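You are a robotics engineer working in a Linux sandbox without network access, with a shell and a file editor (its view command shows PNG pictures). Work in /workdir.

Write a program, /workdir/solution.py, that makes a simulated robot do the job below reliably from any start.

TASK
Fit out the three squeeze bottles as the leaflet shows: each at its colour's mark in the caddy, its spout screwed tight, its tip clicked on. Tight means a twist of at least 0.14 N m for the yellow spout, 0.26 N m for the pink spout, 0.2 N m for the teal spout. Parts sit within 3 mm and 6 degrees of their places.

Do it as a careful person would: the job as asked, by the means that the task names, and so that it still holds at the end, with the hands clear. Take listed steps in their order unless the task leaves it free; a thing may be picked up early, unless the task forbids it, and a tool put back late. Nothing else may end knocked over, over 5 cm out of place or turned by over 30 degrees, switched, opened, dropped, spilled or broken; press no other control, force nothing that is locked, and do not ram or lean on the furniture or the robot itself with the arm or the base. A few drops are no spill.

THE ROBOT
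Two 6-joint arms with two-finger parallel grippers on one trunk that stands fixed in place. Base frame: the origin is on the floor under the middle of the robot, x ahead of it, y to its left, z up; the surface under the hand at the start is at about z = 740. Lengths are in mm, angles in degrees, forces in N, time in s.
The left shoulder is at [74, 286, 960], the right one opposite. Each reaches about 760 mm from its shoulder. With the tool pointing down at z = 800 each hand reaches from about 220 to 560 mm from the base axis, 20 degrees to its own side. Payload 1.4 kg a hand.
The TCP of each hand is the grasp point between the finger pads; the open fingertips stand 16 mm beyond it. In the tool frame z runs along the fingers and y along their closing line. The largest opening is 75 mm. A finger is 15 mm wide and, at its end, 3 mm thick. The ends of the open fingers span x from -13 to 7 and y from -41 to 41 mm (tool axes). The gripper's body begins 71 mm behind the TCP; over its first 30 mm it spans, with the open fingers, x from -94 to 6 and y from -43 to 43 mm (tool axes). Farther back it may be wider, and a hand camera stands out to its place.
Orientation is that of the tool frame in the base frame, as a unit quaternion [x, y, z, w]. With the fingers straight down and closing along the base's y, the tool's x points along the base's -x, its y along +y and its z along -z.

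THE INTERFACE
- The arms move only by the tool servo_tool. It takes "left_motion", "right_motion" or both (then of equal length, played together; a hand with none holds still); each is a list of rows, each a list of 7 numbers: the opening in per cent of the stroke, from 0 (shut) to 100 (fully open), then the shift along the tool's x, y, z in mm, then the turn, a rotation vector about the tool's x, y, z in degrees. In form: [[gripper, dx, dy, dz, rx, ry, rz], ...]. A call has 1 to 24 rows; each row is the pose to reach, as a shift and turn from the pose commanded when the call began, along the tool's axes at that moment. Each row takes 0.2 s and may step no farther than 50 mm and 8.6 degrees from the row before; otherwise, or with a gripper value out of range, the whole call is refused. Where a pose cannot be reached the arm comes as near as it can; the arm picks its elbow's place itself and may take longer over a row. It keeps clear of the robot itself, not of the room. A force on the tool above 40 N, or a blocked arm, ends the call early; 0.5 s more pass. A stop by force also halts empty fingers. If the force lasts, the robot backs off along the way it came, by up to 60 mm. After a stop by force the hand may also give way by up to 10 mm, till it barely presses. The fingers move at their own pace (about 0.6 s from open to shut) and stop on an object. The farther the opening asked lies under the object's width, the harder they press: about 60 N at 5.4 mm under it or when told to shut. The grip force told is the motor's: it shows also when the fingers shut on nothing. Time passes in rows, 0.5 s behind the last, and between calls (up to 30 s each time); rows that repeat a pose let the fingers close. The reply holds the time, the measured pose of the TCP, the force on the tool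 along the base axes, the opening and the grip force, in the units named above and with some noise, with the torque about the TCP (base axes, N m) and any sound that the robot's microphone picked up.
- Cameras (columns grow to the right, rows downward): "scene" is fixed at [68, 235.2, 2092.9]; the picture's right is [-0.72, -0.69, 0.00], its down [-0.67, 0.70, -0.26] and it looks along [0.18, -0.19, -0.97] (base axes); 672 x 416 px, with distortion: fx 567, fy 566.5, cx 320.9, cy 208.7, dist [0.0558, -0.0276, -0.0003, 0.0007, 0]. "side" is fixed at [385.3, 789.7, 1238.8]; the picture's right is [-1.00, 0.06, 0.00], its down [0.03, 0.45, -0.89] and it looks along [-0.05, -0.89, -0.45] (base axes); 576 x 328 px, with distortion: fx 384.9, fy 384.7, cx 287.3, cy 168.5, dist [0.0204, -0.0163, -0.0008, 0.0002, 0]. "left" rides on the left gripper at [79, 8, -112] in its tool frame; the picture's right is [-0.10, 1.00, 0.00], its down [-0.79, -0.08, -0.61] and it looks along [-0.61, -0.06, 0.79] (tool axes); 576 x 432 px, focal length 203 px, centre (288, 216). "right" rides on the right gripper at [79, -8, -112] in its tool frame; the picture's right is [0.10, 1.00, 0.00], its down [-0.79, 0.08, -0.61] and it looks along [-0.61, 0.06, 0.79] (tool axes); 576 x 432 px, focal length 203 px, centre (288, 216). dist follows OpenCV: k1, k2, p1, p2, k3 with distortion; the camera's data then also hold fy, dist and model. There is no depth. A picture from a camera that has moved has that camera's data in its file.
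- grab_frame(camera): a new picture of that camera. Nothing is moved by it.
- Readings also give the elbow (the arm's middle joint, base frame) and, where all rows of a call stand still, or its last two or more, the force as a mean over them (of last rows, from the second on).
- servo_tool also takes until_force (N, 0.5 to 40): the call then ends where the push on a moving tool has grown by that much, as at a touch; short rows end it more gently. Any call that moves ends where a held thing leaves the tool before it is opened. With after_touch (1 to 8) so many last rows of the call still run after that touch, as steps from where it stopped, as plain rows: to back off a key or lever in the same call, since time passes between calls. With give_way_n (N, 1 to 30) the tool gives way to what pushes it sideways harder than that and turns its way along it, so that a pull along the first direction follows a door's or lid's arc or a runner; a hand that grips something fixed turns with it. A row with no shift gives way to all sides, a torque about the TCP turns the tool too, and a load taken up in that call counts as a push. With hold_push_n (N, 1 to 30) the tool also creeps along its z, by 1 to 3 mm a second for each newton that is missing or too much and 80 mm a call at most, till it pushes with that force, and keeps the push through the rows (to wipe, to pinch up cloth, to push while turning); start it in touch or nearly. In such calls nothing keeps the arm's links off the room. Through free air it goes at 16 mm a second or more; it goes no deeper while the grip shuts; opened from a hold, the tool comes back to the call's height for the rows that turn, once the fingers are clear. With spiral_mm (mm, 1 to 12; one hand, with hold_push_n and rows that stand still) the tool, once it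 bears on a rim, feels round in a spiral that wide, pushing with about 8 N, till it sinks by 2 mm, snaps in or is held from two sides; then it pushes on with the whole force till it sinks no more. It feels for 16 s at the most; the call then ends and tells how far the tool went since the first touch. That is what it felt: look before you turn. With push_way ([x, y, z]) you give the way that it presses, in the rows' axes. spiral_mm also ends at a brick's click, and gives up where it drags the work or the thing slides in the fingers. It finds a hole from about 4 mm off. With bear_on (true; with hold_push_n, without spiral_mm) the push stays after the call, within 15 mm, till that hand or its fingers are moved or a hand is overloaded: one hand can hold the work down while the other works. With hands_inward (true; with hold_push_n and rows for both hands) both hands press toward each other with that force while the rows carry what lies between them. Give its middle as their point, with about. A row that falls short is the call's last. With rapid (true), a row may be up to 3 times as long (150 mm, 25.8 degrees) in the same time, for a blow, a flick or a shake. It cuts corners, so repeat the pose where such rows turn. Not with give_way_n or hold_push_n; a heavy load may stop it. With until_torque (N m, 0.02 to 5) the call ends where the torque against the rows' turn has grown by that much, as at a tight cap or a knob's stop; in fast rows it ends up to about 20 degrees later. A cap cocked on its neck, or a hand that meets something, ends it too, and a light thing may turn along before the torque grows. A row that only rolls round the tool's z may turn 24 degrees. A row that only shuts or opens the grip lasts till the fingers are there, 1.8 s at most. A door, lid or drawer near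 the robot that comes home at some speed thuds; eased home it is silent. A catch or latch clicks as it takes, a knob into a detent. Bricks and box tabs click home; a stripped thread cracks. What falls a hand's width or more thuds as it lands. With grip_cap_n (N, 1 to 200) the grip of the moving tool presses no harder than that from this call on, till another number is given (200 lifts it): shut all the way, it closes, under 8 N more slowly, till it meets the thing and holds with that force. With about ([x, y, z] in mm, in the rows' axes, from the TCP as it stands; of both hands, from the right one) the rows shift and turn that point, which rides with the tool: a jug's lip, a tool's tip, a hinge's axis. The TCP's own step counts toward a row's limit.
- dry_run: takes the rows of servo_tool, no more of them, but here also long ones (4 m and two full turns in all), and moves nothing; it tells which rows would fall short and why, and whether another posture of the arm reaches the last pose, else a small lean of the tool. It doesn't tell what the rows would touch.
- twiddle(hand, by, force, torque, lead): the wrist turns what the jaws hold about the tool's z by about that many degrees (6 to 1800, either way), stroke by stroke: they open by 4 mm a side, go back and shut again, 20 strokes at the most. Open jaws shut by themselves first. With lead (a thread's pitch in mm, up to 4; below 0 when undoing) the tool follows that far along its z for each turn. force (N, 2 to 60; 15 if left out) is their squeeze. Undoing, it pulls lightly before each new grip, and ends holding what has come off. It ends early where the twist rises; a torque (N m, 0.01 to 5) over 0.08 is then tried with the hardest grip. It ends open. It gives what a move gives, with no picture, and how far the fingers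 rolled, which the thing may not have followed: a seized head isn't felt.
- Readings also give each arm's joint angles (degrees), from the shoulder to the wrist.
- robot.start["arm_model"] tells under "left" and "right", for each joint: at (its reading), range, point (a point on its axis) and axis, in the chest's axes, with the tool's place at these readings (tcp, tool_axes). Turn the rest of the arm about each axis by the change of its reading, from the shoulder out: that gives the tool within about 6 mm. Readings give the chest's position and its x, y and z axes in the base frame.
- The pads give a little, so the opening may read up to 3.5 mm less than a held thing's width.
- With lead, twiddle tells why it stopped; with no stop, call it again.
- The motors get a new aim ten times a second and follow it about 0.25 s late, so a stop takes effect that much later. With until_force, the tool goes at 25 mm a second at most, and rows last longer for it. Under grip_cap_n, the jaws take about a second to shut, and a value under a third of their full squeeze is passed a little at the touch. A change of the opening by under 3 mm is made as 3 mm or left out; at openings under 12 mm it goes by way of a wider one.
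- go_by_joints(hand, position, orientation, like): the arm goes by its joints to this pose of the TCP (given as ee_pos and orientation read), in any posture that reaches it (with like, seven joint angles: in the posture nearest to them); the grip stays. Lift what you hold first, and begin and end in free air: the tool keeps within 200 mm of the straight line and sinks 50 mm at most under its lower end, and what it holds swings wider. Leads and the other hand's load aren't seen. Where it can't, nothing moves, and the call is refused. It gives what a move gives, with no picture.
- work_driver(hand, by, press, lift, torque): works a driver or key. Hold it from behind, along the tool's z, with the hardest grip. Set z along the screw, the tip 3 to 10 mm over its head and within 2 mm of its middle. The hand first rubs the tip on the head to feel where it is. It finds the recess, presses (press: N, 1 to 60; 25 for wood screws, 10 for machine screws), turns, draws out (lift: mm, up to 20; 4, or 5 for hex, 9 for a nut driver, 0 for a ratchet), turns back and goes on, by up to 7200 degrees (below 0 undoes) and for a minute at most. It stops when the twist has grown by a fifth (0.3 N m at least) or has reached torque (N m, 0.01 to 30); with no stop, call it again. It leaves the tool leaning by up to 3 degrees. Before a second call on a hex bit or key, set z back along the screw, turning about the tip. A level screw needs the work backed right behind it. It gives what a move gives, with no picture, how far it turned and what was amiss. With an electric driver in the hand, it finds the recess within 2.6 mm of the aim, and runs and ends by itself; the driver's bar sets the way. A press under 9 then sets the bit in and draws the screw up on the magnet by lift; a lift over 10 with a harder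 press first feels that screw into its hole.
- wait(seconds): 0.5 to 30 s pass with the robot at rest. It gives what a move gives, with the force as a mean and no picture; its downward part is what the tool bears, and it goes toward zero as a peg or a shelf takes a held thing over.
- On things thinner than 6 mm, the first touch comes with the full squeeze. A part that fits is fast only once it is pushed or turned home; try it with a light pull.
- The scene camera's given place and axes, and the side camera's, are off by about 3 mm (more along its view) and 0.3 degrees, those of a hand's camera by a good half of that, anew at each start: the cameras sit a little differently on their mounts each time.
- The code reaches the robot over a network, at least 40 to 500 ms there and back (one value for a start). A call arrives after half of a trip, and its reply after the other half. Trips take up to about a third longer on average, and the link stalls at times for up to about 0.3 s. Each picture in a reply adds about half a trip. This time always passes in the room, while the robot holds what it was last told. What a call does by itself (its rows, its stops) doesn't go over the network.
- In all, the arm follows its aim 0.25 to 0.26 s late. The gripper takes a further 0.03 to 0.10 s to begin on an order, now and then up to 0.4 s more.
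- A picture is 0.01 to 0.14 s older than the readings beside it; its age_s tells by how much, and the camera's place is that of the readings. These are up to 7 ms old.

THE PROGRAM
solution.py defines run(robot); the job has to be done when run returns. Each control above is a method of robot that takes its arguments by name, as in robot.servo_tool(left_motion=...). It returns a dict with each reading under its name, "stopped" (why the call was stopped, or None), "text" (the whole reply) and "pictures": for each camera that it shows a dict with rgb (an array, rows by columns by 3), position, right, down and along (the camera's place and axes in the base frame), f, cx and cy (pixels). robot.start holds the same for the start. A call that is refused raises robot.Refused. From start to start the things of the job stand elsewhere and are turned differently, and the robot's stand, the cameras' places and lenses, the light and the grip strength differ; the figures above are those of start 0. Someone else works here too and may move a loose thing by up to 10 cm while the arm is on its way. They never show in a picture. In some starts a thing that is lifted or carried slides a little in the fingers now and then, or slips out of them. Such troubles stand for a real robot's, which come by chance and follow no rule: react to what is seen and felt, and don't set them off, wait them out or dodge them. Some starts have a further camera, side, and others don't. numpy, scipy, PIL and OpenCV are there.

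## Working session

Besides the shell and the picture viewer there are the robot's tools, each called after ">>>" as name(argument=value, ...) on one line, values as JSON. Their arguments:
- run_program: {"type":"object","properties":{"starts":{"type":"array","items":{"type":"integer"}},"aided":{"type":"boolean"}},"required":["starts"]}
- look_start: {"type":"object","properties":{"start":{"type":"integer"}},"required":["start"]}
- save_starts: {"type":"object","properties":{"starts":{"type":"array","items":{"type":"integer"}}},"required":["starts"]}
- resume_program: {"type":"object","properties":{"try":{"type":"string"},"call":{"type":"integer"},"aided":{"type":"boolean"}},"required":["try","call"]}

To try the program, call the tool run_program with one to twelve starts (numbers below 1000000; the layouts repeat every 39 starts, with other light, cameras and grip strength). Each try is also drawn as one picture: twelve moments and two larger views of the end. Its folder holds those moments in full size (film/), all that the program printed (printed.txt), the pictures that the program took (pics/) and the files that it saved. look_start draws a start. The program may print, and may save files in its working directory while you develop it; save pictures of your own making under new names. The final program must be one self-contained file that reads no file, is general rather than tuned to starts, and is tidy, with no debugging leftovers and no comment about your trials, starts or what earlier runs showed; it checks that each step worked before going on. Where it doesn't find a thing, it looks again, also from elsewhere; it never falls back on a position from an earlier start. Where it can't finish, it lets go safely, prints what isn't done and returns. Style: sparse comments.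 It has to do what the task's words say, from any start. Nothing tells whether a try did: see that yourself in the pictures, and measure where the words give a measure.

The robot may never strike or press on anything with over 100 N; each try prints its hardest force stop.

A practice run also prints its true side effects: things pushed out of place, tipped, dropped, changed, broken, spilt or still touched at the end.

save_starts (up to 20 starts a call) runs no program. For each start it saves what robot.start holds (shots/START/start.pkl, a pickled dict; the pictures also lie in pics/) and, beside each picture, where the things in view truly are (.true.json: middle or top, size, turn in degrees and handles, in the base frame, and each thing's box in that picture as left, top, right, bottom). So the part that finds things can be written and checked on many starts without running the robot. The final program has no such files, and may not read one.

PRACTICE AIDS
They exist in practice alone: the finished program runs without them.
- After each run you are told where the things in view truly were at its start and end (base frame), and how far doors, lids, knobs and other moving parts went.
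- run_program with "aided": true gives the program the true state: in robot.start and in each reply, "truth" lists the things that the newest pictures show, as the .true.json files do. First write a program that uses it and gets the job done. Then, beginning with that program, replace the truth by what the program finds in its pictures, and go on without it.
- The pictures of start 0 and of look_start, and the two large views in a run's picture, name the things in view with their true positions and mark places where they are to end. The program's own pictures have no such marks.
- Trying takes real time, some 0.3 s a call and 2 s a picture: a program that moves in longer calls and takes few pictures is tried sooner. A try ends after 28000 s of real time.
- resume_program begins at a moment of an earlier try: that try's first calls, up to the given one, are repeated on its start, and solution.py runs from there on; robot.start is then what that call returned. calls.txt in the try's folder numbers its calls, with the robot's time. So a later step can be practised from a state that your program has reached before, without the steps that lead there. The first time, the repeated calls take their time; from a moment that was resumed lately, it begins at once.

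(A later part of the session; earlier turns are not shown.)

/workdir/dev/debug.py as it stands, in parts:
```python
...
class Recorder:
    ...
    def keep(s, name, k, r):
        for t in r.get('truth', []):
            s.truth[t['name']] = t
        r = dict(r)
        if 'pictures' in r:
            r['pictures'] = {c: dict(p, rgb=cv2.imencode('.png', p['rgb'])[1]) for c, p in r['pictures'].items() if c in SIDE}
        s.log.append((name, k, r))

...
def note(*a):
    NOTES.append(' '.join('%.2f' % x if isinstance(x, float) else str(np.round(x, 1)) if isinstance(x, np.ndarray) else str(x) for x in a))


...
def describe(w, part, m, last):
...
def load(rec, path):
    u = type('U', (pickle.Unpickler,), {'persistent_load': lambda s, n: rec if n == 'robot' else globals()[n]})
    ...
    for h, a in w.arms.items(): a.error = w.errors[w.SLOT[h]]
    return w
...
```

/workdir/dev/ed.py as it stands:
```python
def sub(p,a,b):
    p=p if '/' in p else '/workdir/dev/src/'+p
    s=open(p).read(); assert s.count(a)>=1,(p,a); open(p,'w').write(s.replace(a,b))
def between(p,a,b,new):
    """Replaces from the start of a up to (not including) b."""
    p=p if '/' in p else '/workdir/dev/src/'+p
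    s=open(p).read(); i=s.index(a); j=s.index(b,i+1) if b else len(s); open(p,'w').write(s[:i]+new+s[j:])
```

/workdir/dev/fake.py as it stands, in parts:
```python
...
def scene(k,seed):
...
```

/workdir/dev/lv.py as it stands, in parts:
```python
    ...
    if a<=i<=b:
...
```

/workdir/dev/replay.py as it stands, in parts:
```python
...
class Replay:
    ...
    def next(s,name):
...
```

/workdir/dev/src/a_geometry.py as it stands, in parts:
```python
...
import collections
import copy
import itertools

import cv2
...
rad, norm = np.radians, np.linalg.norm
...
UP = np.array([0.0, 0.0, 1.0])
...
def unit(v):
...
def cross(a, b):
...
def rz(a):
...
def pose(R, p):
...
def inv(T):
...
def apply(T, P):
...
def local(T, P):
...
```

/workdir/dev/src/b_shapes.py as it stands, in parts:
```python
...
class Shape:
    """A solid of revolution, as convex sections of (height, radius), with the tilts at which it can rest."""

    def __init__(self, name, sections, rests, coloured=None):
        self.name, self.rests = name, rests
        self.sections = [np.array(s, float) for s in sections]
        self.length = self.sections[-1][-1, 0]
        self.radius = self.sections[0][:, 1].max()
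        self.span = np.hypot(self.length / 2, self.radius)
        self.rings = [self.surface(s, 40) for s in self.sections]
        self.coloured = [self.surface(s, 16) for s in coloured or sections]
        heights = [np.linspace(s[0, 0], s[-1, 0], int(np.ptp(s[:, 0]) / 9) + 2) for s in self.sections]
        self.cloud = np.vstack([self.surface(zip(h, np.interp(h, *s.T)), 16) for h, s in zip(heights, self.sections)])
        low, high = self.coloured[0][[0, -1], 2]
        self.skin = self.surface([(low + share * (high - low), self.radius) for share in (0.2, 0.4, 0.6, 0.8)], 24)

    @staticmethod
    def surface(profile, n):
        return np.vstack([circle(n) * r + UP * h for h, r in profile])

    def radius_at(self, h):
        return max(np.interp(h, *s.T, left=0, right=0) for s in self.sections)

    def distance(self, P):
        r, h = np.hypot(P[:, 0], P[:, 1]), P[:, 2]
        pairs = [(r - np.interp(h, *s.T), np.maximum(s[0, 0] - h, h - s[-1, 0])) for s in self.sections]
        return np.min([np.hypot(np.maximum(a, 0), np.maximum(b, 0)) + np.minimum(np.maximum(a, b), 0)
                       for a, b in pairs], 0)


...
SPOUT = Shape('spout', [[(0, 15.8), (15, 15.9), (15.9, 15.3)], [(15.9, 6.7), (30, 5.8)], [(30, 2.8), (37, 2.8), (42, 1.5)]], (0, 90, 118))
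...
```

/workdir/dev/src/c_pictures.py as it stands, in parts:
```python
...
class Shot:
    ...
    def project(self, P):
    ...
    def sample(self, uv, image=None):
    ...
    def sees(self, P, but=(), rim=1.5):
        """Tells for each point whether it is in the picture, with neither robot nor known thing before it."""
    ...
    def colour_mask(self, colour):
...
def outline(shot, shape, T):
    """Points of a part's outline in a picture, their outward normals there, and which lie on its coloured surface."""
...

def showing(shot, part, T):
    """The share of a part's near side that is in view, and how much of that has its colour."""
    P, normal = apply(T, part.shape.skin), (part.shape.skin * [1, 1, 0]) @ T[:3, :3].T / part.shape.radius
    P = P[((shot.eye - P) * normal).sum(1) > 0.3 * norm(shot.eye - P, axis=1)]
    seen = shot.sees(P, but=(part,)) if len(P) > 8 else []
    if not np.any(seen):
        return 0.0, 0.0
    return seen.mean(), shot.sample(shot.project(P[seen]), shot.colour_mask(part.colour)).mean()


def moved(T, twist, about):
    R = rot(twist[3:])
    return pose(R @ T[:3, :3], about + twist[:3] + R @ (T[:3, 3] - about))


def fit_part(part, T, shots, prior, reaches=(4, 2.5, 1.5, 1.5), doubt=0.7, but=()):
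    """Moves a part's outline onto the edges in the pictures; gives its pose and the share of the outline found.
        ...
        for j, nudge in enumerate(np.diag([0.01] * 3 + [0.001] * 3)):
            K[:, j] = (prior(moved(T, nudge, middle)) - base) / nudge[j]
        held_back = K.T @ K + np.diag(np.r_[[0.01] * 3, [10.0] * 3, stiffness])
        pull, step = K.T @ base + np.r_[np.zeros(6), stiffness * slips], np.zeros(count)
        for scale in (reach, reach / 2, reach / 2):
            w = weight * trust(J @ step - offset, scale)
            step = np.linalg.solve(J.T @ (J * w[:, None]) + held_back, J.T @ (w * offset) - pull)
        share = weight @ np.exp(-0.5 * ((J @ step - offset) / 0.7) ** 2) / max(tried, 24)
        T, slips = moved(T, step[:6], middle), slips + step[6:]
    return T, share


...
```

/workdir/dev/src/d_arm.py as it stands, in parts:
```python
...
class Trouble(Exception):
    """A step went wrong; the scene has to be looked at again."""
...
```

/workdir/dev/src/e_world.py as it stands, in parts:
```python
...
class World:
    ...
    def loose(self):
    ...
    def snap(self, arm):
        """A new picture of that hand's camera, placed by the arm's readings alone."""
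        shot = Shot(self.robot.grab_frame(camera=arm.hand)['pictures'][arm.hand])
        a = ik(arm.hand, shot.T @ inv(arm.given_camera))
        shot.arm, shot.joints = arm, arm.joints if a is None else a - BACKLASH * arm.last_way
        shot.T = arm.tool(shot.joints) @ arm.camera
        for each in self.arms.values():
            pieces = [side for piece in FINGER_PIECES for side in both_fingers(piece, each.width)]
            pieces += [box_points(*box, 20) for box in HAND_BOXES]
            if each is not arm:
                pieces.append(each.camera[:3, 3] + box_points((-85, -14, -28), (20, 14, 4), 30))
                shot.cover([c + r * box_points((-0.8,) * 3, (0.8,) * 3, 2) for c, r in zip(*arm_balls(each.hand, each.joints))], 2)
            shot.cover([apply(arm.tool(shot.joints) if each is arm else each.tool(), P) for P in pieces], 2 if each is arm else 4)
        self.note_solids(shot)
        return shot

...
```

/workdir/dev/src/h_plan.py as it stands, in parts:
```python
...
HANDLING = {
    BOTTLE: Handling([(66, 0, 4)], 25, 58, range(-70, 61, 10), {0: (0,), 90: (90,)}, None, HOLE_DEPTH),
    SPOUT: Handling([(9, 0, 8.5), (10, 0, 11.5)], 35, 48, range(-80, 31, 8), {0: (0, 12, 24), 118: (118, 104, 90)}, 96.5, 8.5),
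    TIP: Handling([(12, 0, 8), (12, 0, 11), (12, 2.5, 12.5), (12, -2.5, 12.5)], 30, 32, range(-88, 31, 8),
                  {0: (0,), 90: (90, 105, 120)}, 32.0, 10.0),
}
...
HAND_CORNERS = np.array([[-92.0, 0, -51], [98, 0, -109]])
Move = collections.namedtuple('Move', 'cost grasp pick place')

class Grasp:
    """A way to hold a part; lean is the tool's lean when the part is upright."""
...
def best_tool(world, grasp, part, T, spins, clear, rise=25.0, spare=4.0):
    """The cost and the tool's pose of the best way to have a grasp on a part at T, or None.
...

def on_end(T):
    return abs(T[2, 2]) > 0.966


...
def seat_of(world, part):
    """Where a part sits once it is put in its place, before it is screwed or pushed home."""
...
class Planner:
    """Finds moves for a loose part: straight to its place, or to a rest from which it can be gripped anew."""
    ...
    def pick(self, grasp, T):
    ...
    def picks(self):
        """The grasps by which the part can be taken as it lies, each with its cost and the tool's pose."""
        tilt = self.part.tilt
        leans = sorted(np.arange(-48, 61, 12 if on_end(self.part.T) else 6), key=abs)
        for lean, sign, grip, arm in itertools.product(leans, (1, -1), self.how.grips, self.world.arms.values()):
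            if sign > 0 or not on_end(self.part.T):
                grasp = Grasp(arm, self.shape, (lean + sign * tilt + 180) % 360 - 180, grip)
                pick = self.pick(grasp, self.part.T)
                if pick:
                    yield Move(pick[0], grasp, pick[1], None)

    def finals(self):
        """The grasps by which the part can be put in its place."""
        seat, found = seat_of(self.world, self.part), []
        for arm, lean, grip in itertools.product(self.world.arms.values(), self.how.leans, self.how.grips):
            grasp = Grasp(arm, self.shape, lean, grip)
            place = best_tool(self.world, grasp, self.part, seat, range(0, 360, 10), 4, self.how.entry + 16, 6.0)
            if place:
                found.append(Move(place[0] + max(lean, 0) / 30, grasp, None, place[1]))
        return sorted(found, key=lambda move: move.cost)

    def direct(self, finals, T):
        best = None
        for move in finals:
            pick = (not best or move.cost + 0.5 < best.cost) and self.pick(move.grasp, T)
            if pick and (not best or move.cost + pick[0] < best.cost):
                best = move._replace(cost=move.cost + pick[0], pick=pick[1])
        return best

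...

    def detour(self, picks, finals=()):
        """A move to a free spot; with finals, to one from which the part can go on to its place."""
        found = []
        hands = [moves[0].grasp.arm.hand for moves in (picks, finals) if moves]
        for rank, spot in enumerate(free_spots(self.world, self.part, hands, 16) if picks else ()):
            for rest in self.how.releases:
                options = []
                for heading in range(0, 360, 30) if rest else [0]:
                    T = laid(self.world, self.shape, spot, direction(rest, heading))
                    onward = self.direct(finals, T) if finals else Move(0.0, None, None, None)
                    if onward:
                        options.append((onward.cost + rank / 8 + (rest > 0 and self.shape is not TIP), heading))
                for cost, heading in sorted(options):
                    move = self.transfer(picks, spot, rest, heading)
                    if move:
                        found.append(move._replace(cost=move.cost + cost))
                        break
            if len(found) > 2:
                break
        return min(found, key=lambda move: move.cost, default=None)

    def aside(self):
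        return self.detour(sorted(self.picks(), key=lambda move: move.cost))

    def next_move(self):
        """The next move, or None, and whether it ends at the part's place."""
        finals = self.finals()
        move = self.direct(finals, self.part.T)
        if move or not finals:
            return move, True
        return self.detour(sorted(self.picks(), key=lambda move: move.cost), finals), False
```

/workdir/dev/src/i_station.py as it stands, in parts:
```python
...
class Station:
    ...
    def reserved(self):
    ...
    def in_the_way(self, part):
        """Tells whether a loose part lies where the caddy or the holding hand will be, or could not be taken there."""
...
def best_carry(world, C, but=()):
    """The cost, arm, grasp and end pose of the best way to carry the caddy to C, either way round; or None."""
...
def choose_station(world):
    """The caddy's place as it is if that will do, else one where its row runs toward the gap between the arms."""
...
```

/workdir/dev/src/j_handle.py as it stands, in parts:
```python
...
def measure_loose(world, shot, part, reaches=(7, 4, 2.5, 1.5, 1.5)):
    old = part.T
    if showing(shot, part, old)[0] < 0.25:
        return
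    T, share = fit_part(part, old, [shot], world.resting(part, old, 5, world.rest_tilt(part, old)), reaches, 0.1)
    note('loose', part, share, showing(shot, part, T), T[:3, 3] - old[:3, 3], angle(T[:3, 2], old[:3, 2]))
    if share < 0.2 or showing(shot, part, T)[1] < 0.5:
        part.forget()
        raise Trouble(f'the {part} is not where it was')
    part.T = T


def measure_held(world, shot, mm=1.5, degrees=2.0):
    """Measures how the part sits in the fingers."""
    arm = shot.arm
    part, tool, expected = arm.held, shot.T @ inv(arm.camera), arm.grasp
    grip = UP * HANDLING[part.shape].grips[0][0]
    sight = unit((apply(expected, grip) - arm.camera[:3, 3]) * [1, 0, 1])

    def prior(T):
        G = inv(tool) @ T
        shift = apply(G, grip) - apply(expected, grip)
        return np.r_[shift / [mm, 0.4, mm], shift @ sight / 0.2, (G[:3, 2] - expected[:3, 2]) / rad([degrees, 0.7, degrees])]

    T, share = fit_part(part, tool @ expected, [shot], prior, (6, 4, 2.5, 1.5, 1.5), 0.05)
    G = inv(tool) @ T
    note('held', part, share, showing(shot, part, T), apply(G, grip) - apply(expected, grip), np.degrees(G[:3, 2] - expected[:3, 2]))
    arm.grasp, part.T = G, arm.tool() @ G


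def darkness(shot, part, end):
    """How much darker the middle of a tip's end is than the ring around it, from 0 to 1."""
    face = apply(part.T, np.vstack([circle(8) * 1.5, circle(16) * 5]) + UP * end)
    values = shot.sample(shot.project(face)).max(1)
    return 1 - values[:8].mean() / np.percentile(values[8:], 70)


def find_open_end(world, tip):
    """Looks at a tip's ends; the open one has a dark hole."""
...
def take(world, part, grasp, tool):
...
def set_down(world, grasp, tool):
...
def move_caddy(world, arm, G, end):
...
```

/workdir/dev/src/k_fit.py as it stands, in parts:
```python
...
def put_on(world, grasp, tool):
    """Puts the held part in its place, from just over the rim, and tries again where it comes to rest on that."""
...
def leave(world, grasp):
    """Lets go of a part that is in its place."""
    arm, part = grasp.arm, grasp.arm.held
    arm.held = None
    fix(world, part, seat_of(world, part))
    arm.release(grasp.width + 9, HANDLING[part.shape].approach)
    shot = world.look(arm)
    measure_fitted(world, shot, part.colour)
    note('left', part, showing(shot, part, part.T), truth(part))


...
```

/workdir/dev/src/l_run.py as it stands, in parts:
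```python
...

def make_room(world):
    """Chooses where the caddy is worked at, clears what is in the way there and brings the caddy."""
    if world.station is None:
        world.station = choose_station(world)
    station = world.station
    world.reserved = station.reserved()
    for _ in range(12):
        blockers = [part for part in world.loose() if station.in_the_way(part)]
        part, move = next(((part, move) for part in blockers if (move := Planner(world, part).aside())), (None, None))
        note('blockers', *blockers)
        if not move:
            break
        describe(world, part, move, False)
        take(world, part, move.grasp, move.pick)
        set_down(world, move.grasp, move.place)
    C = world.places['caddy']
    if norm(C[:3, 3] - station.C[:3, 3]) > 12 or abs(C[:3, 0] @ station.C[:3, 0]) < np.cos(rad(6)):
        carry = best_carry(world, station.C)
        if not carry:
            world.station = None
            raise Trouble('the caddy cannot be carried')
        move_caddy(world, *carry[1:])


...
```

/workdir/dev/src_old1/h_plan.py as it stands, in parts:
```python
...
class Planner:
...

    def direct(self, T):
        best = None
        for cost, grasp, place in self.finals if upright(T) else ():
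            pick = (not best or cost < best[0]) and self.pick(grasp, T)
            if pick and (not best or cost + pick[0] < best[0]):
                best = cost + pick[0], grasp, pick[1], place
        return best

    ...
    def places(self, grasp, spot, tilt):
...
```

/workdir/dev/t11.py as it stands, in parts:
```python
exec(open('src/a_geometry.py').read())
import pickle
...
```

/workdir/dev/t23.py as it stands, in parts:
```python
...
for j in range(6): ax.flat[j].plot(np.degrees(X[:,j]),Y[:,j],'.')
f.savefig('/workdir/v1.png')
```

```bash
cd /workdir/runs; for s in 0 2; do echo "== $s"; grep -v "^   cand" 019_start$s/notes.txt | cut -c1-330 | tail -14; done; for s in 16; do echo "== $s"; grep -v "^   cand" 019_start$s/notes.txt | cut -c1-200 | tail -n +2| grep -v "^loose\|^station"; done
```

```text
== 0
  File "solution.py", line 2169, in stage
    advance(w, waiting)
    ~~~~~~~^^^^^^^^^^^^
  File "solution.py", line 2061, in advance
    take(world, part, move.grasp, move.pick)
    ~~~~^^^^^^^^^^^^^^^^^^^^^^^^^^^^^^^^^^^^
  File "solution.py", line 1818, in take
    miss = close_in(world, arm, sight, grasp.point, how.approach)
  File "solution.py", line 1795, in close_in
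    tool = sight(world.look(arm))
  File "solution.py", line 1815, in sight
    raise Shifted(f'the {part} lies otherwise than it seemed')
<run_path>.Shifted: the pink bottle lies otherwise than it seemed

== 2
loose teal tip 0.50 (np.float64(1.0), np.float64(1.0)) [ 1.2  2.3 -0.2] 0.55
rec)); make_room(w); dump(w, 'room')
                                                            ~~~~~~~~~^^^
  File "solution.py", line 2041, in make_room
    take(world, part, move.grasp, move.pick)
    ~~~~^^^^^^^^^^^^^^^^^^^^^^^^^^^^^^^^^^^^
  File "solution.py", line 1818, in take
    miss = close_in(world, arm, sight, grasp.point, how.approach)
  File "solution.py", line 1795, in close_in
    tool = sight(world.look(arm))
  File "solution.py", line 1815, in sight
    raise Shifted(f'the {part} lies otherwise than it seemed')
<run_path>.Shifted: the teal tip lies otherwise than it seemed

== 16
blockers
caddy gripped 0.48 16.00
caddy down [432.3 -15.  769.7] [-1.2  0.3 -1.2]
caddy moved {'board': (np.int64(106), np.int64(117)), 'caddy': (np.int64(124), np.int64(200))} [ 2.7 -5.6 -0. ] -4.98
DUMP room call 43 t 92.40
MOVE pink bottle last left 10 [0. 0. 4.] [525 237 819] l10 > [432 -15 827] l10 cost 1.38 call 44 true [521.0, 238.0, 801.0] y-52 t0
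gripped pink bottle 1.90 42.00 20.7
held pink bottle 0.44 (np.float64(1.0), np.float64(1.0)) [1.  0.  0.6] [-0.5 -0.1  0.1]
held pink bottle 0.45 (np.float64(1.0), np.float64(1.0)) [ 0. -0.  0.] [-0.1 -0.1  0. ]
held pink bottle 0.44 (np.float64(1.0), np.float64(1.0)) [-0.  -0.1 -0. ] [-0.1  0.   0. ]
put pink bottle 0 1.01 35.34 -0.31 -0.31 [-0.1  0.2] [0.3 0.3 2.1] true [429.0, -14.0, 812.0] y-42 t1
fitted pink bottle 0.36 (np.float64(1.0), np.float64(1.0)) [-0.7 -0.   0. ]
left pink bottle (np.float64(1.0), np.float64(1.0)) true [429.0, -14.0, 809.0] y-42 t0
MOVE yellow bottle last left 30 [0. 0. 4.] [500 146 819] l30 > [486 -42 826] l30 cost 2.32 call 77 true [497.0, 147.0, 801.0] y-174 t0
gripped yellow bottle 1.72 41.80 21.2
held yellow bottle 0.38 (np.float64(0.96875), np.float64(1.0)) [-2.5  0.2 -1.6] [ 1.8  0.1 -1. ]
held yellow bottle 0.48 (np.float64(0.9333333333333333), np.float64(1.0)) [-0.2 -0.1 -0.2] [ 1.1  0.7 -0.6]
held yellow bottle 0.52 (np.float64(0.90625), np.float64(1.0)) [-0.1  0.  -0. ] [ 0.2 -0.1 -0.1]
put yellow bottle 0 1.08 35.59 1.28 1.28 [-0.1 -0.7] [-0.8 -0.7  4.2] true [485.0, -41.0, 810.0] y174 t1
fitted yellow bottle 0.34 (np.float64(0.375), np.float64(1.0)) [-0.7  0.8  0. ]
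left yellow bottle (np.float64(0.41935483870967744), np.float64(0.8461538461538461)) true [484.0, -41.0, 809.0] y174 t0
MOVE teal bottle last left 0 [0. 0. 4.] [336 201 819] l0 > [378  13 827] l0 cost 1.02 call 107 true [332.0, 201.0, 801.0] y18 t0
gripped teal bottle 1.59 42.00 20.7
held teal bottle 0.46 (np.float64(1.0), np.float64(1.0)) [ 2.3 -0.1  1.5] [-1.6 -0.3 -0. ]
held teal bottle 0.49 (np.float64(1.0), np.float64(1.0)) [ 0.2 -0.   0. ] [-0.1  0.1  0. ]
held teal bottle 0.48 (np.float64(1.0), np.float64(1.0)) [ 0.   0.  -0.1] [-0.1 -0.1  0. ]
put teal bottle 0 1.04 30.83 -2.18 -2.18 [-0.9  0.4] [-0.6  0.5  2.4] true [375.0, 15.0, 810.0] y-3 t1
left teal bottle (0.0, 0.0) true [374.0, 14.0, 809.0] y-3 t0
DUMP bottles call 137 t 239.60
MOVE pink spout last right -48 [0.  0.  8.5] [ 405 -197  771] l41 > [426 -12 868] l-48 cost 3.41 call 138 true [402.0, -202.0, 765.0] y-22 t90
gripped pink spout 0.68 30.70 31.0
held pink spout 0.17 (0.0, 0.0) [-2.1  0.1 -1.4] [ 0.4 -0.   0.4]
held pink spout 0.25 (0.0, 0.0) [ 0.2 -0.1  0.1] [0.4 0.  0.4]
held pink spout 0.27 (0.0, 0.0) [ 0.2 -0.2  0.1] [0.5 0.1 0.6]
put pink spout 0 0.34 11.99 4.78 5.69 [1.6 0.5] [-0.5 -0.7  1.4] true [434.0, -14.0, 887.0] y161 t30
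held pink spout 0.32 (0.0, 0.0) [ 0.2 -0.   0.1] [ 0.2 -0.   0.2]
put pink spout 1 1.00 14.99 9.90 11.92 [5.  0.1] [-0.9  0.7  0.4] true [435.0, -15.0, 888.0] y160 t27
held pink spout 0.37 (0.0, 0.0) [-0.1  0.1 -0.1] [ 0.2 -0.1  0.2]
put pink spout 2 0.46 11.48 6.83 9.69 [3.3 1.6] [-0.1 -0.8  0.4] true [436.0, -15.0, 888.0] y160 t27
held pink spout 0.35 (0.0, 0.0) [0.1 0.  0. ] [ 0.2 -0.   0.3]
put pink spout 3 0.55 11.02 7.11 11.43 [3.9 2.7] [-0.1  0.4 -0.5] true [435.0, -13.0, 887.0] y160 t27
held pink spout 0.36 (0.0, 0.0) [ 0.1 -0.1  0.1] [ 0.3 -0.   0.4]
put pink spout 4 0.75 11.35 5.90 10.14 [3.4 3.2] [-1.  -0.3  1.2] true [436.0, -12.0, 887.0] y160 t27
held pink spout 0.31 (0.0, 0.0) [-0. -0.  0.] [ 0. -0.  0.]
put pink spout 5 0.60 10.32 6.09 10.52 [2.8 1.1] [-1.  -1.7  1.5] true [434.0, -16.0, 887.0] y158 t27
Traceback (most recent call last):
  File "solution.py", line 2198, in run
    stage(w, BOTTLE); dump(w, 'bottles'); stage(w, SPOUT); dump(w, 'spouts')
                                          ~~~~~^^^^^^^^^^
  File "solution.py", line 2169, in stage
    advance(w, waiting)
    ~~~~~~~^^^^^^^^^^^^
  File "solution.py", line 2063, in advance
    put_on(world, move.grasp, move.place)
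    ~~~~~~^^^^^^^^^^^^^^^^^^^^^^^^^^^^^^^
  File "solution.py", line 1951, in put_on
    raise Trouble(f'the {part} does not go on')
<run_path>.Trouble: the pink spout does not go on
```

```bash
cd /workdir/dev; cat > ov.py <<'E'
"""Crops of a run's pictures by call number: ov.py RUN call,call [size]"""
import sys,pickle,cv2,numpy as np
L=pickle.load(open(f'/workdir/runs/{sys.argv[1]}/log.pkl','rb'));h=int(sys.argv[3]) if len(sys.argv)>3 else 70;ims=[]
sel=[int(i) for i in sys.argv[2].split(',')] if '-' not in sys.argv[2] else [i for i in range(*map(int,sys.argv[2].split('-'))) if i<len(L) and L[i][0]=='grab_frame']
for i in sel:
    while L[i][0]!='grab_frame': i+=1
    c=L[i][1]['camera'];im=cv2.imdecode(L[i][2]['pictures'][c]['rgb'],1)[...,::-1]
    im=cv2.resize(im[max(185-h,0):185+h,288-h:288+h] if h<190 else im[:,72:504],(300,300),interpolation=cv2.INTER_CUBIC).copy();cv2.putText(im,f'{i}{c[0]}',(3,14),0,.5,(0,255,0));ims.append(im)
n=min(len(ims),4)
while len(ims)%n: ims.append(0*ims[0])
cv2.imwrite('/workdir/v1.png',np.vstack([np.hstack(ims[i:i+n]) for i in range(0,len(ims),n)]))
E
python ov.py 019_start16 138-170; grep -v "^   cand" ../runs/019_start16/notes.txt | grep -A6 "MOVE pink spout" | cut -c1-200;  grep -v "^   cand" ../runs/019_start33/notes.txt | cut -c1-200 | tail -n +2| grep -v "^station\|^held\|^fitted" | sed 's/np.float64//g' | head -50
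```

```text
MOVE pink spout last right -48 [0.  0.  8.5] [ 405 -197  771] l41 > [426 -12 868] l-48 cost 3.41 call 138 true [402.0, -202.0, 765.0] y-22 t90
gripped pink spout 0.68 30.70 31.0
held pink spout 0.17 (0.0, 0.0) [-2.1  0.1 -1.4] [ 0.4 -0.   0.4]
held pink spout 0.25 (0.0, 0.0) [ 0.2 -0.1  0.1] [0.4 0.  0.4]
held pink spout 0.27 (0.0, 0.0) [ 0.2 -0.2  0.1] [0.5 0.1 0.6]
put pink spout 0 0.34 11.99 4.78 5.69 [1.6 0.5] [-0.5 -0.7  1.4] true [434.0, -14.0, 887.0] y161 t30
held pink spout 0.32 (0.0, 0.0) [ 0.2 -0.   0.1] [ 0.2 -0.   0.2]
blockers yellow tip teal tip
MOVE yellow tip via left 12 [0. 0. 8.] [358  44 769] l12 > [294 151 760] l12 cost 0.83 call 25 true [360.0, 44.0, 758.0] y-90 t0
loose yellow tip 0.45 ((1.0), (0.9655172413793104)) [-0.5  1.2  0.2] 0.02
loose yellow tip 0.37 ((1.0), (0.96875)) [ 1.  -0.2  0. ] 0.00
loose yellow tip 0.45 ((1.0), (0.90625)) [-0.7  0.6 -0. ] 0.01
gripped yellow tip 0.86 12.20 28.1
down yellow tip 1.28 741.64 0.28
loose yellow tip 0.42 ((1.0), (0.9375)) [-1.7  1.6 -0. ] 0.00
blockers teal tip
MOVE teal tip via left 90 [ 0.  0. 11.] [341  74 766] l0 > [238 105 757] l0 cost 1.62 call 47 true [343.0, 78.0, 755.0] y7 t90
loose teal tip 0.57 ((1.0), (1.0)) [ 0.8 -0.  -0. ] 0.16
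loose teal tip 0.61 ((1.0), (1.0)) [ 0.  -0.1 -0.1] 0.22
gripped teal tip 6.55 11.90 28.0
down teal tip 0.83 739.88 90.40
loose teal tip 0.30 ((1.0), (0.7)) [-7.5  2.7 -0.1] 3.69
blockers
caddy gripped 1.44 20.60
caddy down [410.2  84.8 773.2] [-1.1  1.8  0.2]
caddy moved {'board': (np.int64(57), np.int64(67)), 'caddy': (np.int64(151), np.int64(222))} [-2.1  0.7  0. ] 0.11
DUMP room call 89 t 182.10
MOVE pink bottle last left 0 [0. 0. 4.] [501 357 819] l0 > [408  86 827] l0 cost 1.64 call 90 true [500.0, 359.0, 801.0] y103 t0
loose pink bottle 0.41 ((1.0), (1.0)) [ 0.3 -0.6 -0.2] 0.11
gripped pink bottle 2.26 42.30 23.2
put pink bottle 0 0.15 31.31 0.10 0.10 [-1.3  1.7] [-0.5 -0.2  1.3] true [409.0, 86.0, 811.0] y51 t1
left pink bottle (0.0, 0.0) true [408.0, 86.0, 809.0] y51 t0
MOVE yellow bottle last left 0 [0. 0. 4.] [501 294 820] l0 > [350  62 827] l0 cost 1.74 call 121 true [500.0, 296.0, 801.0] y-92 t0
loose yellow bottle 0.46 ((1.0), (1.0)) [ 0.3 -0.7 -0.5] 0.01
gripped yellow bottle 0.87 42.00 23.4
put yellow bottle 0 0.41 32.39 -0.09 -0.09 [-0.6  2.1] [0.1 0.4 4. ] true [351.0, 63.0, 810.0] y-156 t2
left yellow bottle (0.0, 0.0) true [350.0, 63.0, 809.0] y-156 t0
MOVE teal bottle via left -102 [0. 0. 4.] [247 324 765] l-12 > [402 315 774] l-11 cost 4.79 call 145 true [259.0, 325.0, 761.0] y93 t90
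loose teal bottle 0.57 ((1.0), (1.0)) [0.2 1.1 0.4] 0.19
loose teal bottle 0.44 ((1.0), (1.0)) [0.  0.  0.2] 0.04
gripped teal bottle 0.92 42.00 24.2
down teal bottle 1.61 750.13 90.20
loose teal bottle 0.57 ((1.0), (1.0)) [ 0.5 -4.6  0.1] 0.76
MOVE teal bottle last left -50 [0. 0. 4.] [400 311 774] l39 > [466 111 826] l-50 cost 2.98 call 168 true [416.0, 313.0, 771.0] y92 t90
loose teal bottle 0.55 ((1.0), (1.0)) [ 0.8 -0.7  0. ] 0.43
gripped teal bottle 0.83 42.00 24.2
put teal bottle 0 2.17 32.22 1.45 1.45 [-0.9 -0.4] [-0.1  0.4  2.7] true [465.0, 110.0, 810.0] y145 t1
left teal bottle ((1.0), (1.0)) true [464.0, 110.0, 809.0] y145 t0
DUMP bottles call 194 t 373.90
MOVE pink spout last right -48 [0.  0.  8.5] [334 -76 771] l41 > [411  80 868] l-47 cost 3.26 call 195 true [336.0, -81.0, 765.0] y-16 t90
loose pink spout 0.72 (0.0, 0.0) [3.3 2.1 0.1] 0.35
^^^^^
  File "solution.py", line 2061, in advance
    take(world, part, move.grasp, move.pick)
    ~~~~^^^^^^^^^^^^^^^^^^^^^^^^^^^^^^^^^^^^
  File "solution.py", line 1818, in take
    miss = close_in(world, arm, sight, grasp.point, how.approach)
```

View /workdir/v1.png

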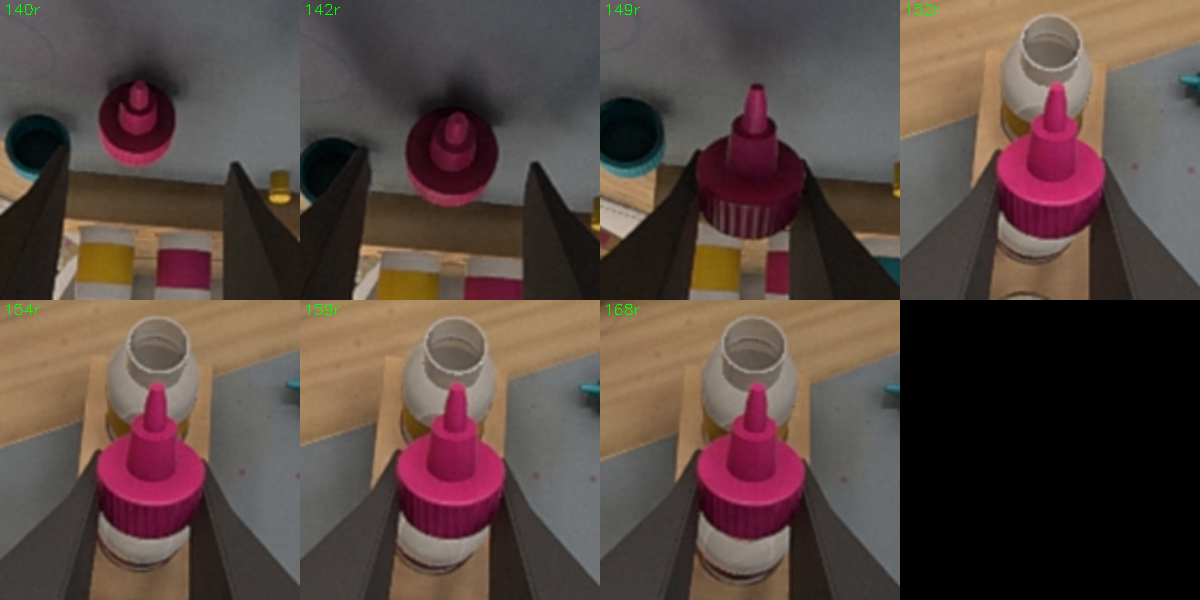

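```bash
cd /workdir/dev; python lv.py 019_start33 48 62 | cut -c1-190; python lv.py 019_start16 46 56 | cut -c1-190; grep -v "^   cand" ../runs/019_start0/notes.txt | grep -A3 "MOVE" | cut -c1-200; grep -v "^   cand" ../runs/019_start2/notes.txt | grep -A3 "MOVE" | cut -c1-200
```

```text
48 grab_frame left
49 servo l 6 [341.5  73.3 781.1] mv [ 1.   3.1 -0.9 -1.5 -1.3 -0.6] lag [ 0.3  1.2 -1.3 -0.3 -0.7 -0.6] F [-3.  2.  1.] Mz 0.02 w 34.2  
50 grab_frame left
51 servo l 4 [336.2  70.3 785.7] mv [-3.5 -0.1  0.   0.   7.3  8.3] lag [-0.3  0.  -0.2 -0.   0.9  0.7] F [-0.  1. -1.] Mz -0.06 w 34.2  
52 servo l 4 [336.8  71.6 786.2] mv [ 0.1  0.  -0.1 -0.   0.9  2.6] lag [-0.1 -0.1 -0.1  0.   0.6  0.6] F [ 0. -0. -0.] Mz -0.02 w 34.2  
53 servo l 7 [333.3  77.9 770.4] mv [ -1.2  -3.6  11.  -12.7   1.9  -6.4] lag [-0.3 -1.1  0.8 -2.4  0.5 -0.6] F [ 2. -2.  1.] Mz 0.02 w 34.2  
54 servo l 4 [334.2  79.3 769.2] mv [ 1.  -0.   0.  -0.1 -1.5 -0. ] lag [ 0.3 -0.  -0.2 -2.8 -1.   0. ] F [-2.  1.  4.] Mz -0.05 w 34.2  
55 servo l 4 [334.   79.4 769.3] mv [-0.  -0.  -0.  -0.1  0.3  1.5] lag [-0.  -0.1 -0.2 -3.3 -0.4  0.7] F [-1.  1.  3.] Mz -0.05 w 34.2  
56 servo l 4 [334.5  79.  769.1] mv [ 0.1  0.1 -0.1  0.1 -0.4 -1.6] lag [-0.1 -0.1 -0.1 -3.3 -0.9 -0.6] F [-2.  1.  3.] Mz 0.02 w 34.2  
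57 servo l 4 [334.2  79.2 769.3] mv [-0.1 -0.   0.1 -0.1  0.4  1.4] lag [ 0.1 -0.  -0.2 -3.2 -0.5  0.9] F [-1.  1.  3.] Mz -0.07 w 34.2  
58 servo l 2 [340.9  70.6 768.8] mv [-0.1 -0.   0.  -2.6 -0.1  0.4] lag [ 0.1 -0.  -0.2 -0.5 -0.4  0.4] F [-1.  1.  1.] Mz -0.02 w 11.9  
59 servo l 7 [342.1  69.5 794.4] mv [ 0.1 -3.  -2.2  5.5 -0.2 -0.1] lag [-0.1 -1.7 -0.4  0.1  0.1  0.2] F [-0.  0. -2.] Mz -0.01 w 11.9  
60 grab_frame left
61 servo l 21 [240.9  98.8 781.3] mv [  4.8 -10.5  20.6  -3.8  -7.5  76.7] lag [ 0.5 -1.1  0.6 -0.4 -0.9  0.3] F [ 1. -2. -1.] Mz -0.03 w 11.9  
62 grab_frame left
46 grab_frame left
47 servo l 9 [517.3 236.1 831.5] mv [ -0.2   3.1   4.2  -7.2  -2.7 -13.5] lag [-0.3  1.6  0.3 -0.6 -0.3 -0.7] F [0. 0. 1.] Mz 0.04 w 65.1  
48 grab_frame left
49 servo l 6 [523.2 235.5 831.7] mv [ -1.   -0.1   0.2   0.8  -4.1 -29.6] lag [-0.4  0.2 -0.4  0.6 -0.5 -0.7] F [-2.  0. -1.] Mz 0.04 w 65.1  
50 servo l 4 [520.2 238.4 831.7] mv [ 0.1  0.1 -0.3  2.  -0.8 -7.3] lag [-0.1 -0.1  0.   0.5 -0.5 -0.5] F [-0. -0. -0.] Mz 0.04 w 65.1  
51 servo l 7 [521.  235.7 817.6] mv [-0.1  1.4  0.6 -1.6 -0.8 -1.7] lag [-0.3  1.2  0.8 -1.1 -0.5 -0.6] F [-1.  0.  1.] Mz 0.08 w 65.1  
52 servo l 4 [522.1 236.4 818.5] mv [ 0.1 -0.  -0.2  0.2 -0.1 -1.1] lag [-0.1  0.  -0.  -0.3 -0.7 -0.5] F [-2.  0. -0.] Mz 0.02 w 65.1  
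53 servo l 3 [521.5 235.9 818.2] mv [-0.  -0.   0.1 -0.2  0.   0.8] lag [ 0.   0.1 -0.4  0.  -1.   0.7] F [-1.  1. -1.] Mz -0.02 w 65.1  
54 servo l 3 [521.5 235.7 818.2] mv [ 0.2 -0.  -0.   0.  -0.6 -0.1] lag [-0.2  0.  -0.2 -0.1 -0.4  0.1] F [ 1. -1.  0.] Mz 0.03 w 65.1  
55 servo l 3 [521.3 236.2 818.2] mv [ 0.  -0.1  0.1 -0.1  0.1  0.4] lag [-0.   0.1 -0.4  0.  -0.2  0.6] F [ 2. -0.  0.] Mz 0.02 w 65.1  
56 servo l 2 [521.3 236.1 818.1] mv [-0.  0.  0. -0.  0.  0.] lag [-0.   0.1 -0.4  0.  -0.2  0.6] F [ 2. -0.  0.] Mz -0.01 w 42.0  
MOVE pink bottle last left 50 [0. 0. 4.] [400 311 765] l-40 > [379 -24 826] l49 cost 3.99 call 46 true [406.0, 293.0, 761.0] y179 t90
loose pink bottle 0.59 (np.float64(1.0), np.float64(1.0)) [-0.2 -0.3  0. ] 0.40
  ~~~~~^^^^^^^^^^^
  File "solution.py", line 2169, in stage
MOVE teal tip via right 102 [-2.5  0.  12.5] [423  42 767] l11 > [308 -60 758] l11 cost 2.16 call 25 true [421.0, 45.0, 755.0] y-58 t90
loose teal tip 0.50 (np.float64(1.0), np.float64(1.0)) [ 1.2  2.3 -0.2] 0.55
rec)); make_room(w); dump(w, 'room')
                                                            ~~~~~~~~~^^^
```

```bash
cd /workdir/dev; python - <<'E'
from ed import *
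between('b_shapes.py',"        low, high = self.coloured[0]","\n    @staticmethod","")
between('c_pictures.py',"def showing","def moved",'''def showing(shot, part, T):
    """The share of a part's outline that is in view, and how much of that borders on its colour."""
    if local(shot.T, T[:3, 3])[2] < 60:
        return 0.0, 1.0
    P, n, coloured = outline(shot, part.shape, T)
    seen = shot.sees(P, but=(part,))
    inside = (shot.project(P) - 2 * n)[seen & coloured]
    return seen.mean(), shot.sample(inside, shot.colour_mask(part.colour)).mean() if len(inside) > 8 else 1.0


''')
sub('c_pictures.py',"        T, slips = moved(T, step[:6], middle), slips + step[6:]","""        step[3:6] -= T[:3, 2] * (step[3:6] @ T[:3, 2])
        T, slips = moved(T, step[:6], middle), slips + step[6:]""")
between('j_handle.py',"def measure_held","def darkness",'''def measure_held(world, shot):
    """Measures how the part sits in the fingers, where it may have slid or swung."""
    arm = shot.arm
    part, tool = arm.held, shot.T @ inv(arm.camera)
    grip = UP * HANDLING[part.shape].grips[0][0]
    point = apply(arm.grasp, grip)
    sight = unit((point - arm.camera[:3, 3]) * [1, 0, 1])

    def fitted(swing, mm, reaches):
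        expected = moved(arm.grasp, rad([0, 0, 0, 0, swing, 0]), point)

        def prior(T):
            G = inv(tool) @ T
            shift, turn = apply(G, grip) - point, G[:3, 2] - expected[:3, 2]
            return np.r_[shift / [mm, 0.4, mm], shift @ sight / (mm / 6), turn / rad([2.5 * mm, 0.7, 2.5 * mm])]

        return fit_part(part, tool @ expected, [shot], prior, reaches, 0.05)

    T, share = fitted(0, 1.5, (3, 2, 1.5, 1.5))
    other = max((fitted(swing, 4.0, (8, 5, 3, 2, 1.5, 1.5)) for swing in (0, -15, 15, -30, 30, -50, 50)), key=lambda f: f[1])
    note('  shares', share, other[1])
    if other[1] > share + 0.08:
        T, share = other
    G = inv(tool) @ T
    note('held', part, share, np.array(showing(shot, part, T)), apply(G, grip) - point, np.degrees(cross(arm.grasp[:3, 2], G[:3, 2])))
    arm.grasp, part.T = G, arm.tool() @ G


def as_held(arm):
    """The grasp that a hand has in fact."""
    axis, height = arm.grasp[:3, 2], HANDLING[arm.held.shape].grips[0][0]
    x, _, z = apply(arm.grasp, UP * height)
    return Grasp(arm, arm.held.shape, -np.degrees(np.arctan2(axis[0], -axis[2])), (height, x, z))


''')
sub('j_handle.py',"showing(shot, part, T), T[:3, 3]","np.array(showing(shot, part, T)), T[:3, 3]")
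sub('j_handle.py',"showing(shot, part, T)[1] < 0.5","showing(shot, part, T)[1] < 0.35")
sub('k_fit.py',"showing(shot, part, T), T[:3, 3]","np.array(showing(shot, part, T)), T[:3, 3]")
sub('k_fit.py',"showing(shot, part, part.T)","np.array(showing(shot, part, part.T))")
between('h_plan.py',"    def finals(self):","    def direct",'''    def final(self, grasp):
        """The move that puts the part in its place with this grasp, or None."""
        place = best_tool(self.world, grasp, self.part, seat_of(self.world, self.part), range(0, 360, 10), 4,
                          self.how.entry + 16, 6.0)
        return place and Move(place[0] + max(grasp.lean, 0) / 30, grasp, None, place[1], True)

    @functools.cached_property
    def finals(self):
        choices = itertools.product(self.world.arms.values(), self.how.leans, self.how.grips)
        return by_cost(self.final(Grasp(arm, self.shape, lean, grip)) for arm, lean, grip in choices)

''')
sub('h_plan.py',"'cost grasp pick place')","'cost grasp pick place last', defaults=[None, None, None, False])")
sub('h_plan.py',"yield Move(pick[0], grasp, pick[1], None)","yield Move(pick[0], grasp, pick[1])")
sub('h_plan.py',"def on_end(T):","def by_cost(options):\n    return sorted(filter(None, options), key=lambda option: option[0])\n\n\ndef on_end(T):")
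sub('h_plan.py',"def direct(self, finals, T):","def direct(self, T):")
sub('h_plan.py',"for move in finals:","for move in self.finals:")
sub('h_plan.py',"self.direct(finals, T) if finals else Move(0.0, None, None, None)","self.direct(T) if onward else Move(0.0)")
sub('h_plan.py',"""                    onward = self.direct(T) if onward else Move(0.0)
                    if onward:
                        options.append((onward.cost""","""                    then = self.direct(T) if onward else Move(0.0)
                    if then:
                        options.append((then.cost""")
sub('h_plan.py','''    def detour(self, picks, finals=()):
        """A move to a free spot; with finals, to one from which the part can go on to its place."""
        found = []
        hands = [moves[0].grasp.arm.hand for moves in (picks, finals) if moves]
''','''    def detour(self, picks, onward):
        """A move to a free spot; with onward, to one from which the part can go on to its place."""
        found = []
        hands = [moves[0].grasp.arm.hand for moves in (picks, onward and self.finals) if moves]
''')
between('h_plan.py',"    def aside(self):",None,'''    def aside(self):
        return self.detour(by_cost(self.picks()), False)

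    def next_move(self):
        return self.finals and (self.direct(self.part.T) or self.detour(by_cost(self.picks()), True))

    def amended(self, move, grasp, onward):
        """The rest of a move, for the grasp that the hand has in fact."""
        if abs((grasp.lean - move.grasp.lean + 180) % 360 - 180) < 6:
            return move
        fits = onward and self.how.leans[0] - 6 < grasp.lean < self.how.leans[-1] + 6
        held = [Move(0.0, grasp)]
        return fits and self.final(grasp) or onward and self.detour(held, True) or self.detour(held, False)
''')
sub('a_geometry.py',"import copy\n","import copy\nimport functools\n")
between('l_run.py',"def make_room",None,'''def carry_out(planner, move, onward):
    world, part = planner.world, planner.part
    part.moves += 1
    describe(world, part, move, move.last)
    take(world, part, move.grasp, move.pick)
    planned, move = move, planner.amended(move, as_held(move.grasp.arm), onward)
    if not move:
        raise Trouble(f'the {part} has swung in the fingers')
    if move is not planned: describe(world, part, move._replace(pick=planned.pick), move.last)
    if move.last:
        put_on(world, move.grasp, move.place)
        leave(world, move.grasp)
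    else:
        set_down(world, move.grasp, move.place)


def make_room(world):
    """Chooses where the caddy is worked at, clears what is in the way there and brings the caddy."""
    if world.station is None:
        world.station = choose_station(world)
    station = world.station
    world.reserved = station.reserved()
    for _ in range(12):
        blockers = [Planner(world, part) for part in world.loose() if part.moves < 3 and station.in_the_way(part)]
        planner, move = next(((planner, move) for planner in blockers if (move := planner.aside())), (None, None))
        note('blockers', *[b.part for b in blockers])
        if not move:
            break
        carry_out(planner, move, False)
    C = world.places['caddy']
    if norm(C[:3, 3] - station.C[:3, 3]) > 15 or abs(C[:3, 0] @ station.C[:3, 0]) < np.cos(rad(8)):
        carry = best_carry(world, station.C)
        if not carry:
            world.station = None
            raise Trouble('the caddy cannot be carried')
        move_caddy(world, *carry[1:])


def advance(world, waiting):
    """Makes one move with one of these parts."""
    for part in sorted(waiting, key=lambda part: part.moves // 3):
        if not part.ends_known:
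            find_open_end(world, part)
        planner = Planner(world, part)
        move = planner.next_move()
        if move:
            return carry_out(planner, move, True)
    raise Trouble(f'no way to take the {waiting[0]}')
''')
sub('/workdir/dev/e4.py',"        advance(w, waiting)\n","        try: advance(w, waiting)\n        except Shifted as e: note('SHIFTED', e)\n")
E
python - <<'E'
import sys;sys.path.insert(0,'/workdir/dev')
from fake import *
w,_=scene(0,0);a=w.arms['left'];a.held=w.parts['pink',SPOUT]
for l in (-100,-40,0,30,120):
    g=Grasp(a,SPOUT,l,(9,1,8));a.grasp=inv(g.on_part)@pose(rz(1),[0,0,0]);h=as_held(a);print(l,h.lean,h.point)
E
python build.py debug.py e4.py
```

```text
-100 -100.0 [1. 0. 8.]
-40 -40.0 [1. 0. 8.]
0 -0.0 [1. 0. 8.]
30 29.999999999999996 [1. 0. 8.]
120 119.99999999999999 [1. 0. 8.]
2237 lines
```

>>> run_program(starts=[0,2,16], aided=true)

```text
start 0: the program ran to its end; ended at 86 s after 37 calls; force stops 0; side effects: none; picture: runs/020_start0/film.png
truly, at the start (base frame, mm): bottle caddy middle [400.0, -40.0, 767.0], turned -90.0 degrees; yellow squeeze bottle middle [454.0, 122.0, 801.0], turned -151.0 degrees; pink squeeze bottle middle [406.0, 293.0, 761.0], turned 179.0 degrees; teal squeeze bottle middle [318.0, 195.0, 801.0], turned -54.0 degrees; yellow spout middle [427.0, -355.0, 752.0], turned -172.0 degrees; yellow tip middle [343.0, -88.0, 755.0], turned 38.0 degrees; pink spout middle [291.0, -210.0, 765.0], turned -63.0 degrees; pink tip middle [267.0, 32.0, 755.0], turned 21.0 degrees; teal spout middle [431.0, -196.0, 765.0], turned 67.0 degrees; teal tip middle [287.0, -63.0, 755.0], turned 59.0 degrees; bottle board middle [365.0, -40.0, 744.0], turned -90.0 degrees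; bottle leaflet middle [666.0, -72.0, 873.0], turned -105.0 degrees
truly, at the end (base frame, mm): bottle caddy middle [426.0, -23.0, 767.0], turned -90.0 degrees; yellow squeeze bottle middle [454.0, 122.0, 801.0], turned -151.0 degrees; pink squeeze bottle middle [406.0, 293.0, 761.0], turned 179.0 degrees; teal squeeze bottle middle [318.0, 195.0, 801.0], turned -54.0 degrees; yellow spout middle [427.0, -355.0, 752.0], turned -172.0 degrees; yellow tip middle [343.0, -88.0, 755.0], turned 38.0 degrees; pink spout middle [291.0, -210.0, 765.0], turned -63.0 degrees; pink tip middle [267.0, 32.0, 755.0], turned 21.0 degrees; teal spout middle [431.0, -196.0, 765.0], turned 67.0 degrees; teal tip middle [287.0, -63.0, 755.0], turned 59.0 degrees; bottle board middle [365.0, -40.0, 744.0], turned -90.0 degrees; bottle leaflet middle [666.0, -72.0, 873.0], turned -105.0 degrees

start 2: the program ran to its end; ended at 283 s after 153 calls; force stops 0; side effects: none; picture: runs/020_start2/film.png
truly, at the start (base frame, mm): bottle caddy middle [500.0, 60.0, 767.0], turned -90.0 degrees; yellow squeeze bottle middle [456.0, 230.0, 801.0], turned -117.0 degrees; pink squeeze bottle middle [543.0, 309.0, 801.0], turned 134.0 degrees; teal squeeze bottle middle [302.0, 309.0, 761.0], turned 91.0 degrees; yellow spout middle [458.0, -187.0, 765.0], turned -141.0 degrees; yellow tip middle [405.0, -10.0, 758.0], turned -90.0 degrees; pink spout middle [401.0, -108.0, 765.0], turned 103.0 degrees; pink tip middle [405.0, 184.0, 755.0], turned 32.0 degrees; teal spout middle [549.0, -115.0, 765.0], turned 108.0 degrees; teal tip middle [421.0, 45.0, 755.0], turned -58.0 degrees; bottle board middle [465.0, 60.0, 744.0], turned -90.0 degrees
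truly, at the end (base frame, mm): bottle caddy middle [445.0, 84.0, 767.0], turned -156.0 degrees; yellow squeeze bottle middle [501.0, 109.0, 809.0], turned -120.0 degrees; pink squeeze bottle middle [444.0, 83.0, 809.0], turned 96.0 degrees; teal squeeze bottle middle [411.0, 435.0, 762.0], turned 122.0 degrees; yellow spout middle [460.0, -189.0, 765.0], turned -52.0 degrees; yellow tip middle [405.0, -10.0, 758.0], turned -90.0 degrees; pink spout middle [404.0, -107.0, 765.0], turned 14.0 degrees; pink tip middle [408.0, 185.0, 755.0], turned 29.0 degrees; teal spout middle [552.0, -115.0, 765.0], turned 19.0 degrees; teal tip middle [326.0, -49.0, 746.0], turned 90.0 degrees; bottle board middle [465.0, 60.0, 744.0], turned -90.0 degrees

start 16: the program ran to its end; ended at 347 s after 209 calls; force stops 0; side effects: sq pink spout is still touched; picture: runs/020_start16/film.png
truly, at the start (base frame, mm): bottle caddy middle [473.0, -15.0, 767.0], turned 132.0 degrees; yellow squeeze bottle middle [497.0, 147.0, 801.0], turned -174.0 degrees; pink squeeze bottle middle [521.0, 238.0, 801.0], turned -52.0 degrees; teal squeeze bottle middle [332.0, 201.0, 801.0], turned 18.0 degrees; yellow spout middle [485.0, -259.0, 765.0], turned 166.0 degrees; yellow tip middle [354.0, -62.0, 758.0], turned -92.0 degrees; pink spout middle [400.0, -201.0, 765.0], turned -111.0 degrees; pink tip middle [302.0, 60.0, 749.0], turned 151.0 degrees; teal spout middle [472.0, -157.0, 765.0], turned 62.0 degrees; teal tip middle [319.0, -43.0, 755.0], turned 56.0 degrees; bottle board middle [416.0, 6.0, 744.0], turned -92.0 degrees; bottle leaflet middle [725.0, 40.0, 873.0], turned -91.0 degrees
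truly, at the end (base frame, mm): bottle caddy middle [430.0, -11.0, 767.0], turned 153.0 degrees; yellow squeeze bottle middle [485.0, -39.0, 809.0], turned 167.0 degrees; pink squeeze bottle middle [430.0, -11.0, 809.0], turned -74.0 degrees; teal squeeze bottle middle [374.0, 18.0, 809.0], turned 6.0 degrees; yellow spout middle [484.0, -261.0, 765.0], turned -104.0 degrees; yellow tip middle [354.0, -62.0, 758.0], turned -92.0 degrees; pink spout middle [431.0, -14.0, 891.0], turned 142.0 degrees; pink tip middle [302.0, 60.0, 749.0], turned 151.0 degrees; teal spout middle [474.0, -158.0, 765.0], turned -28.0 degrees; teal tip middle [320.0, -42.0, 755.0], turned 56.0 degrees; bottle board middle [416.0, 6.0, 744.0], turned -92.0 degrees; bottle leaflet middle [725.0, 40.0, 873.0], turned -91.0 degrees
```

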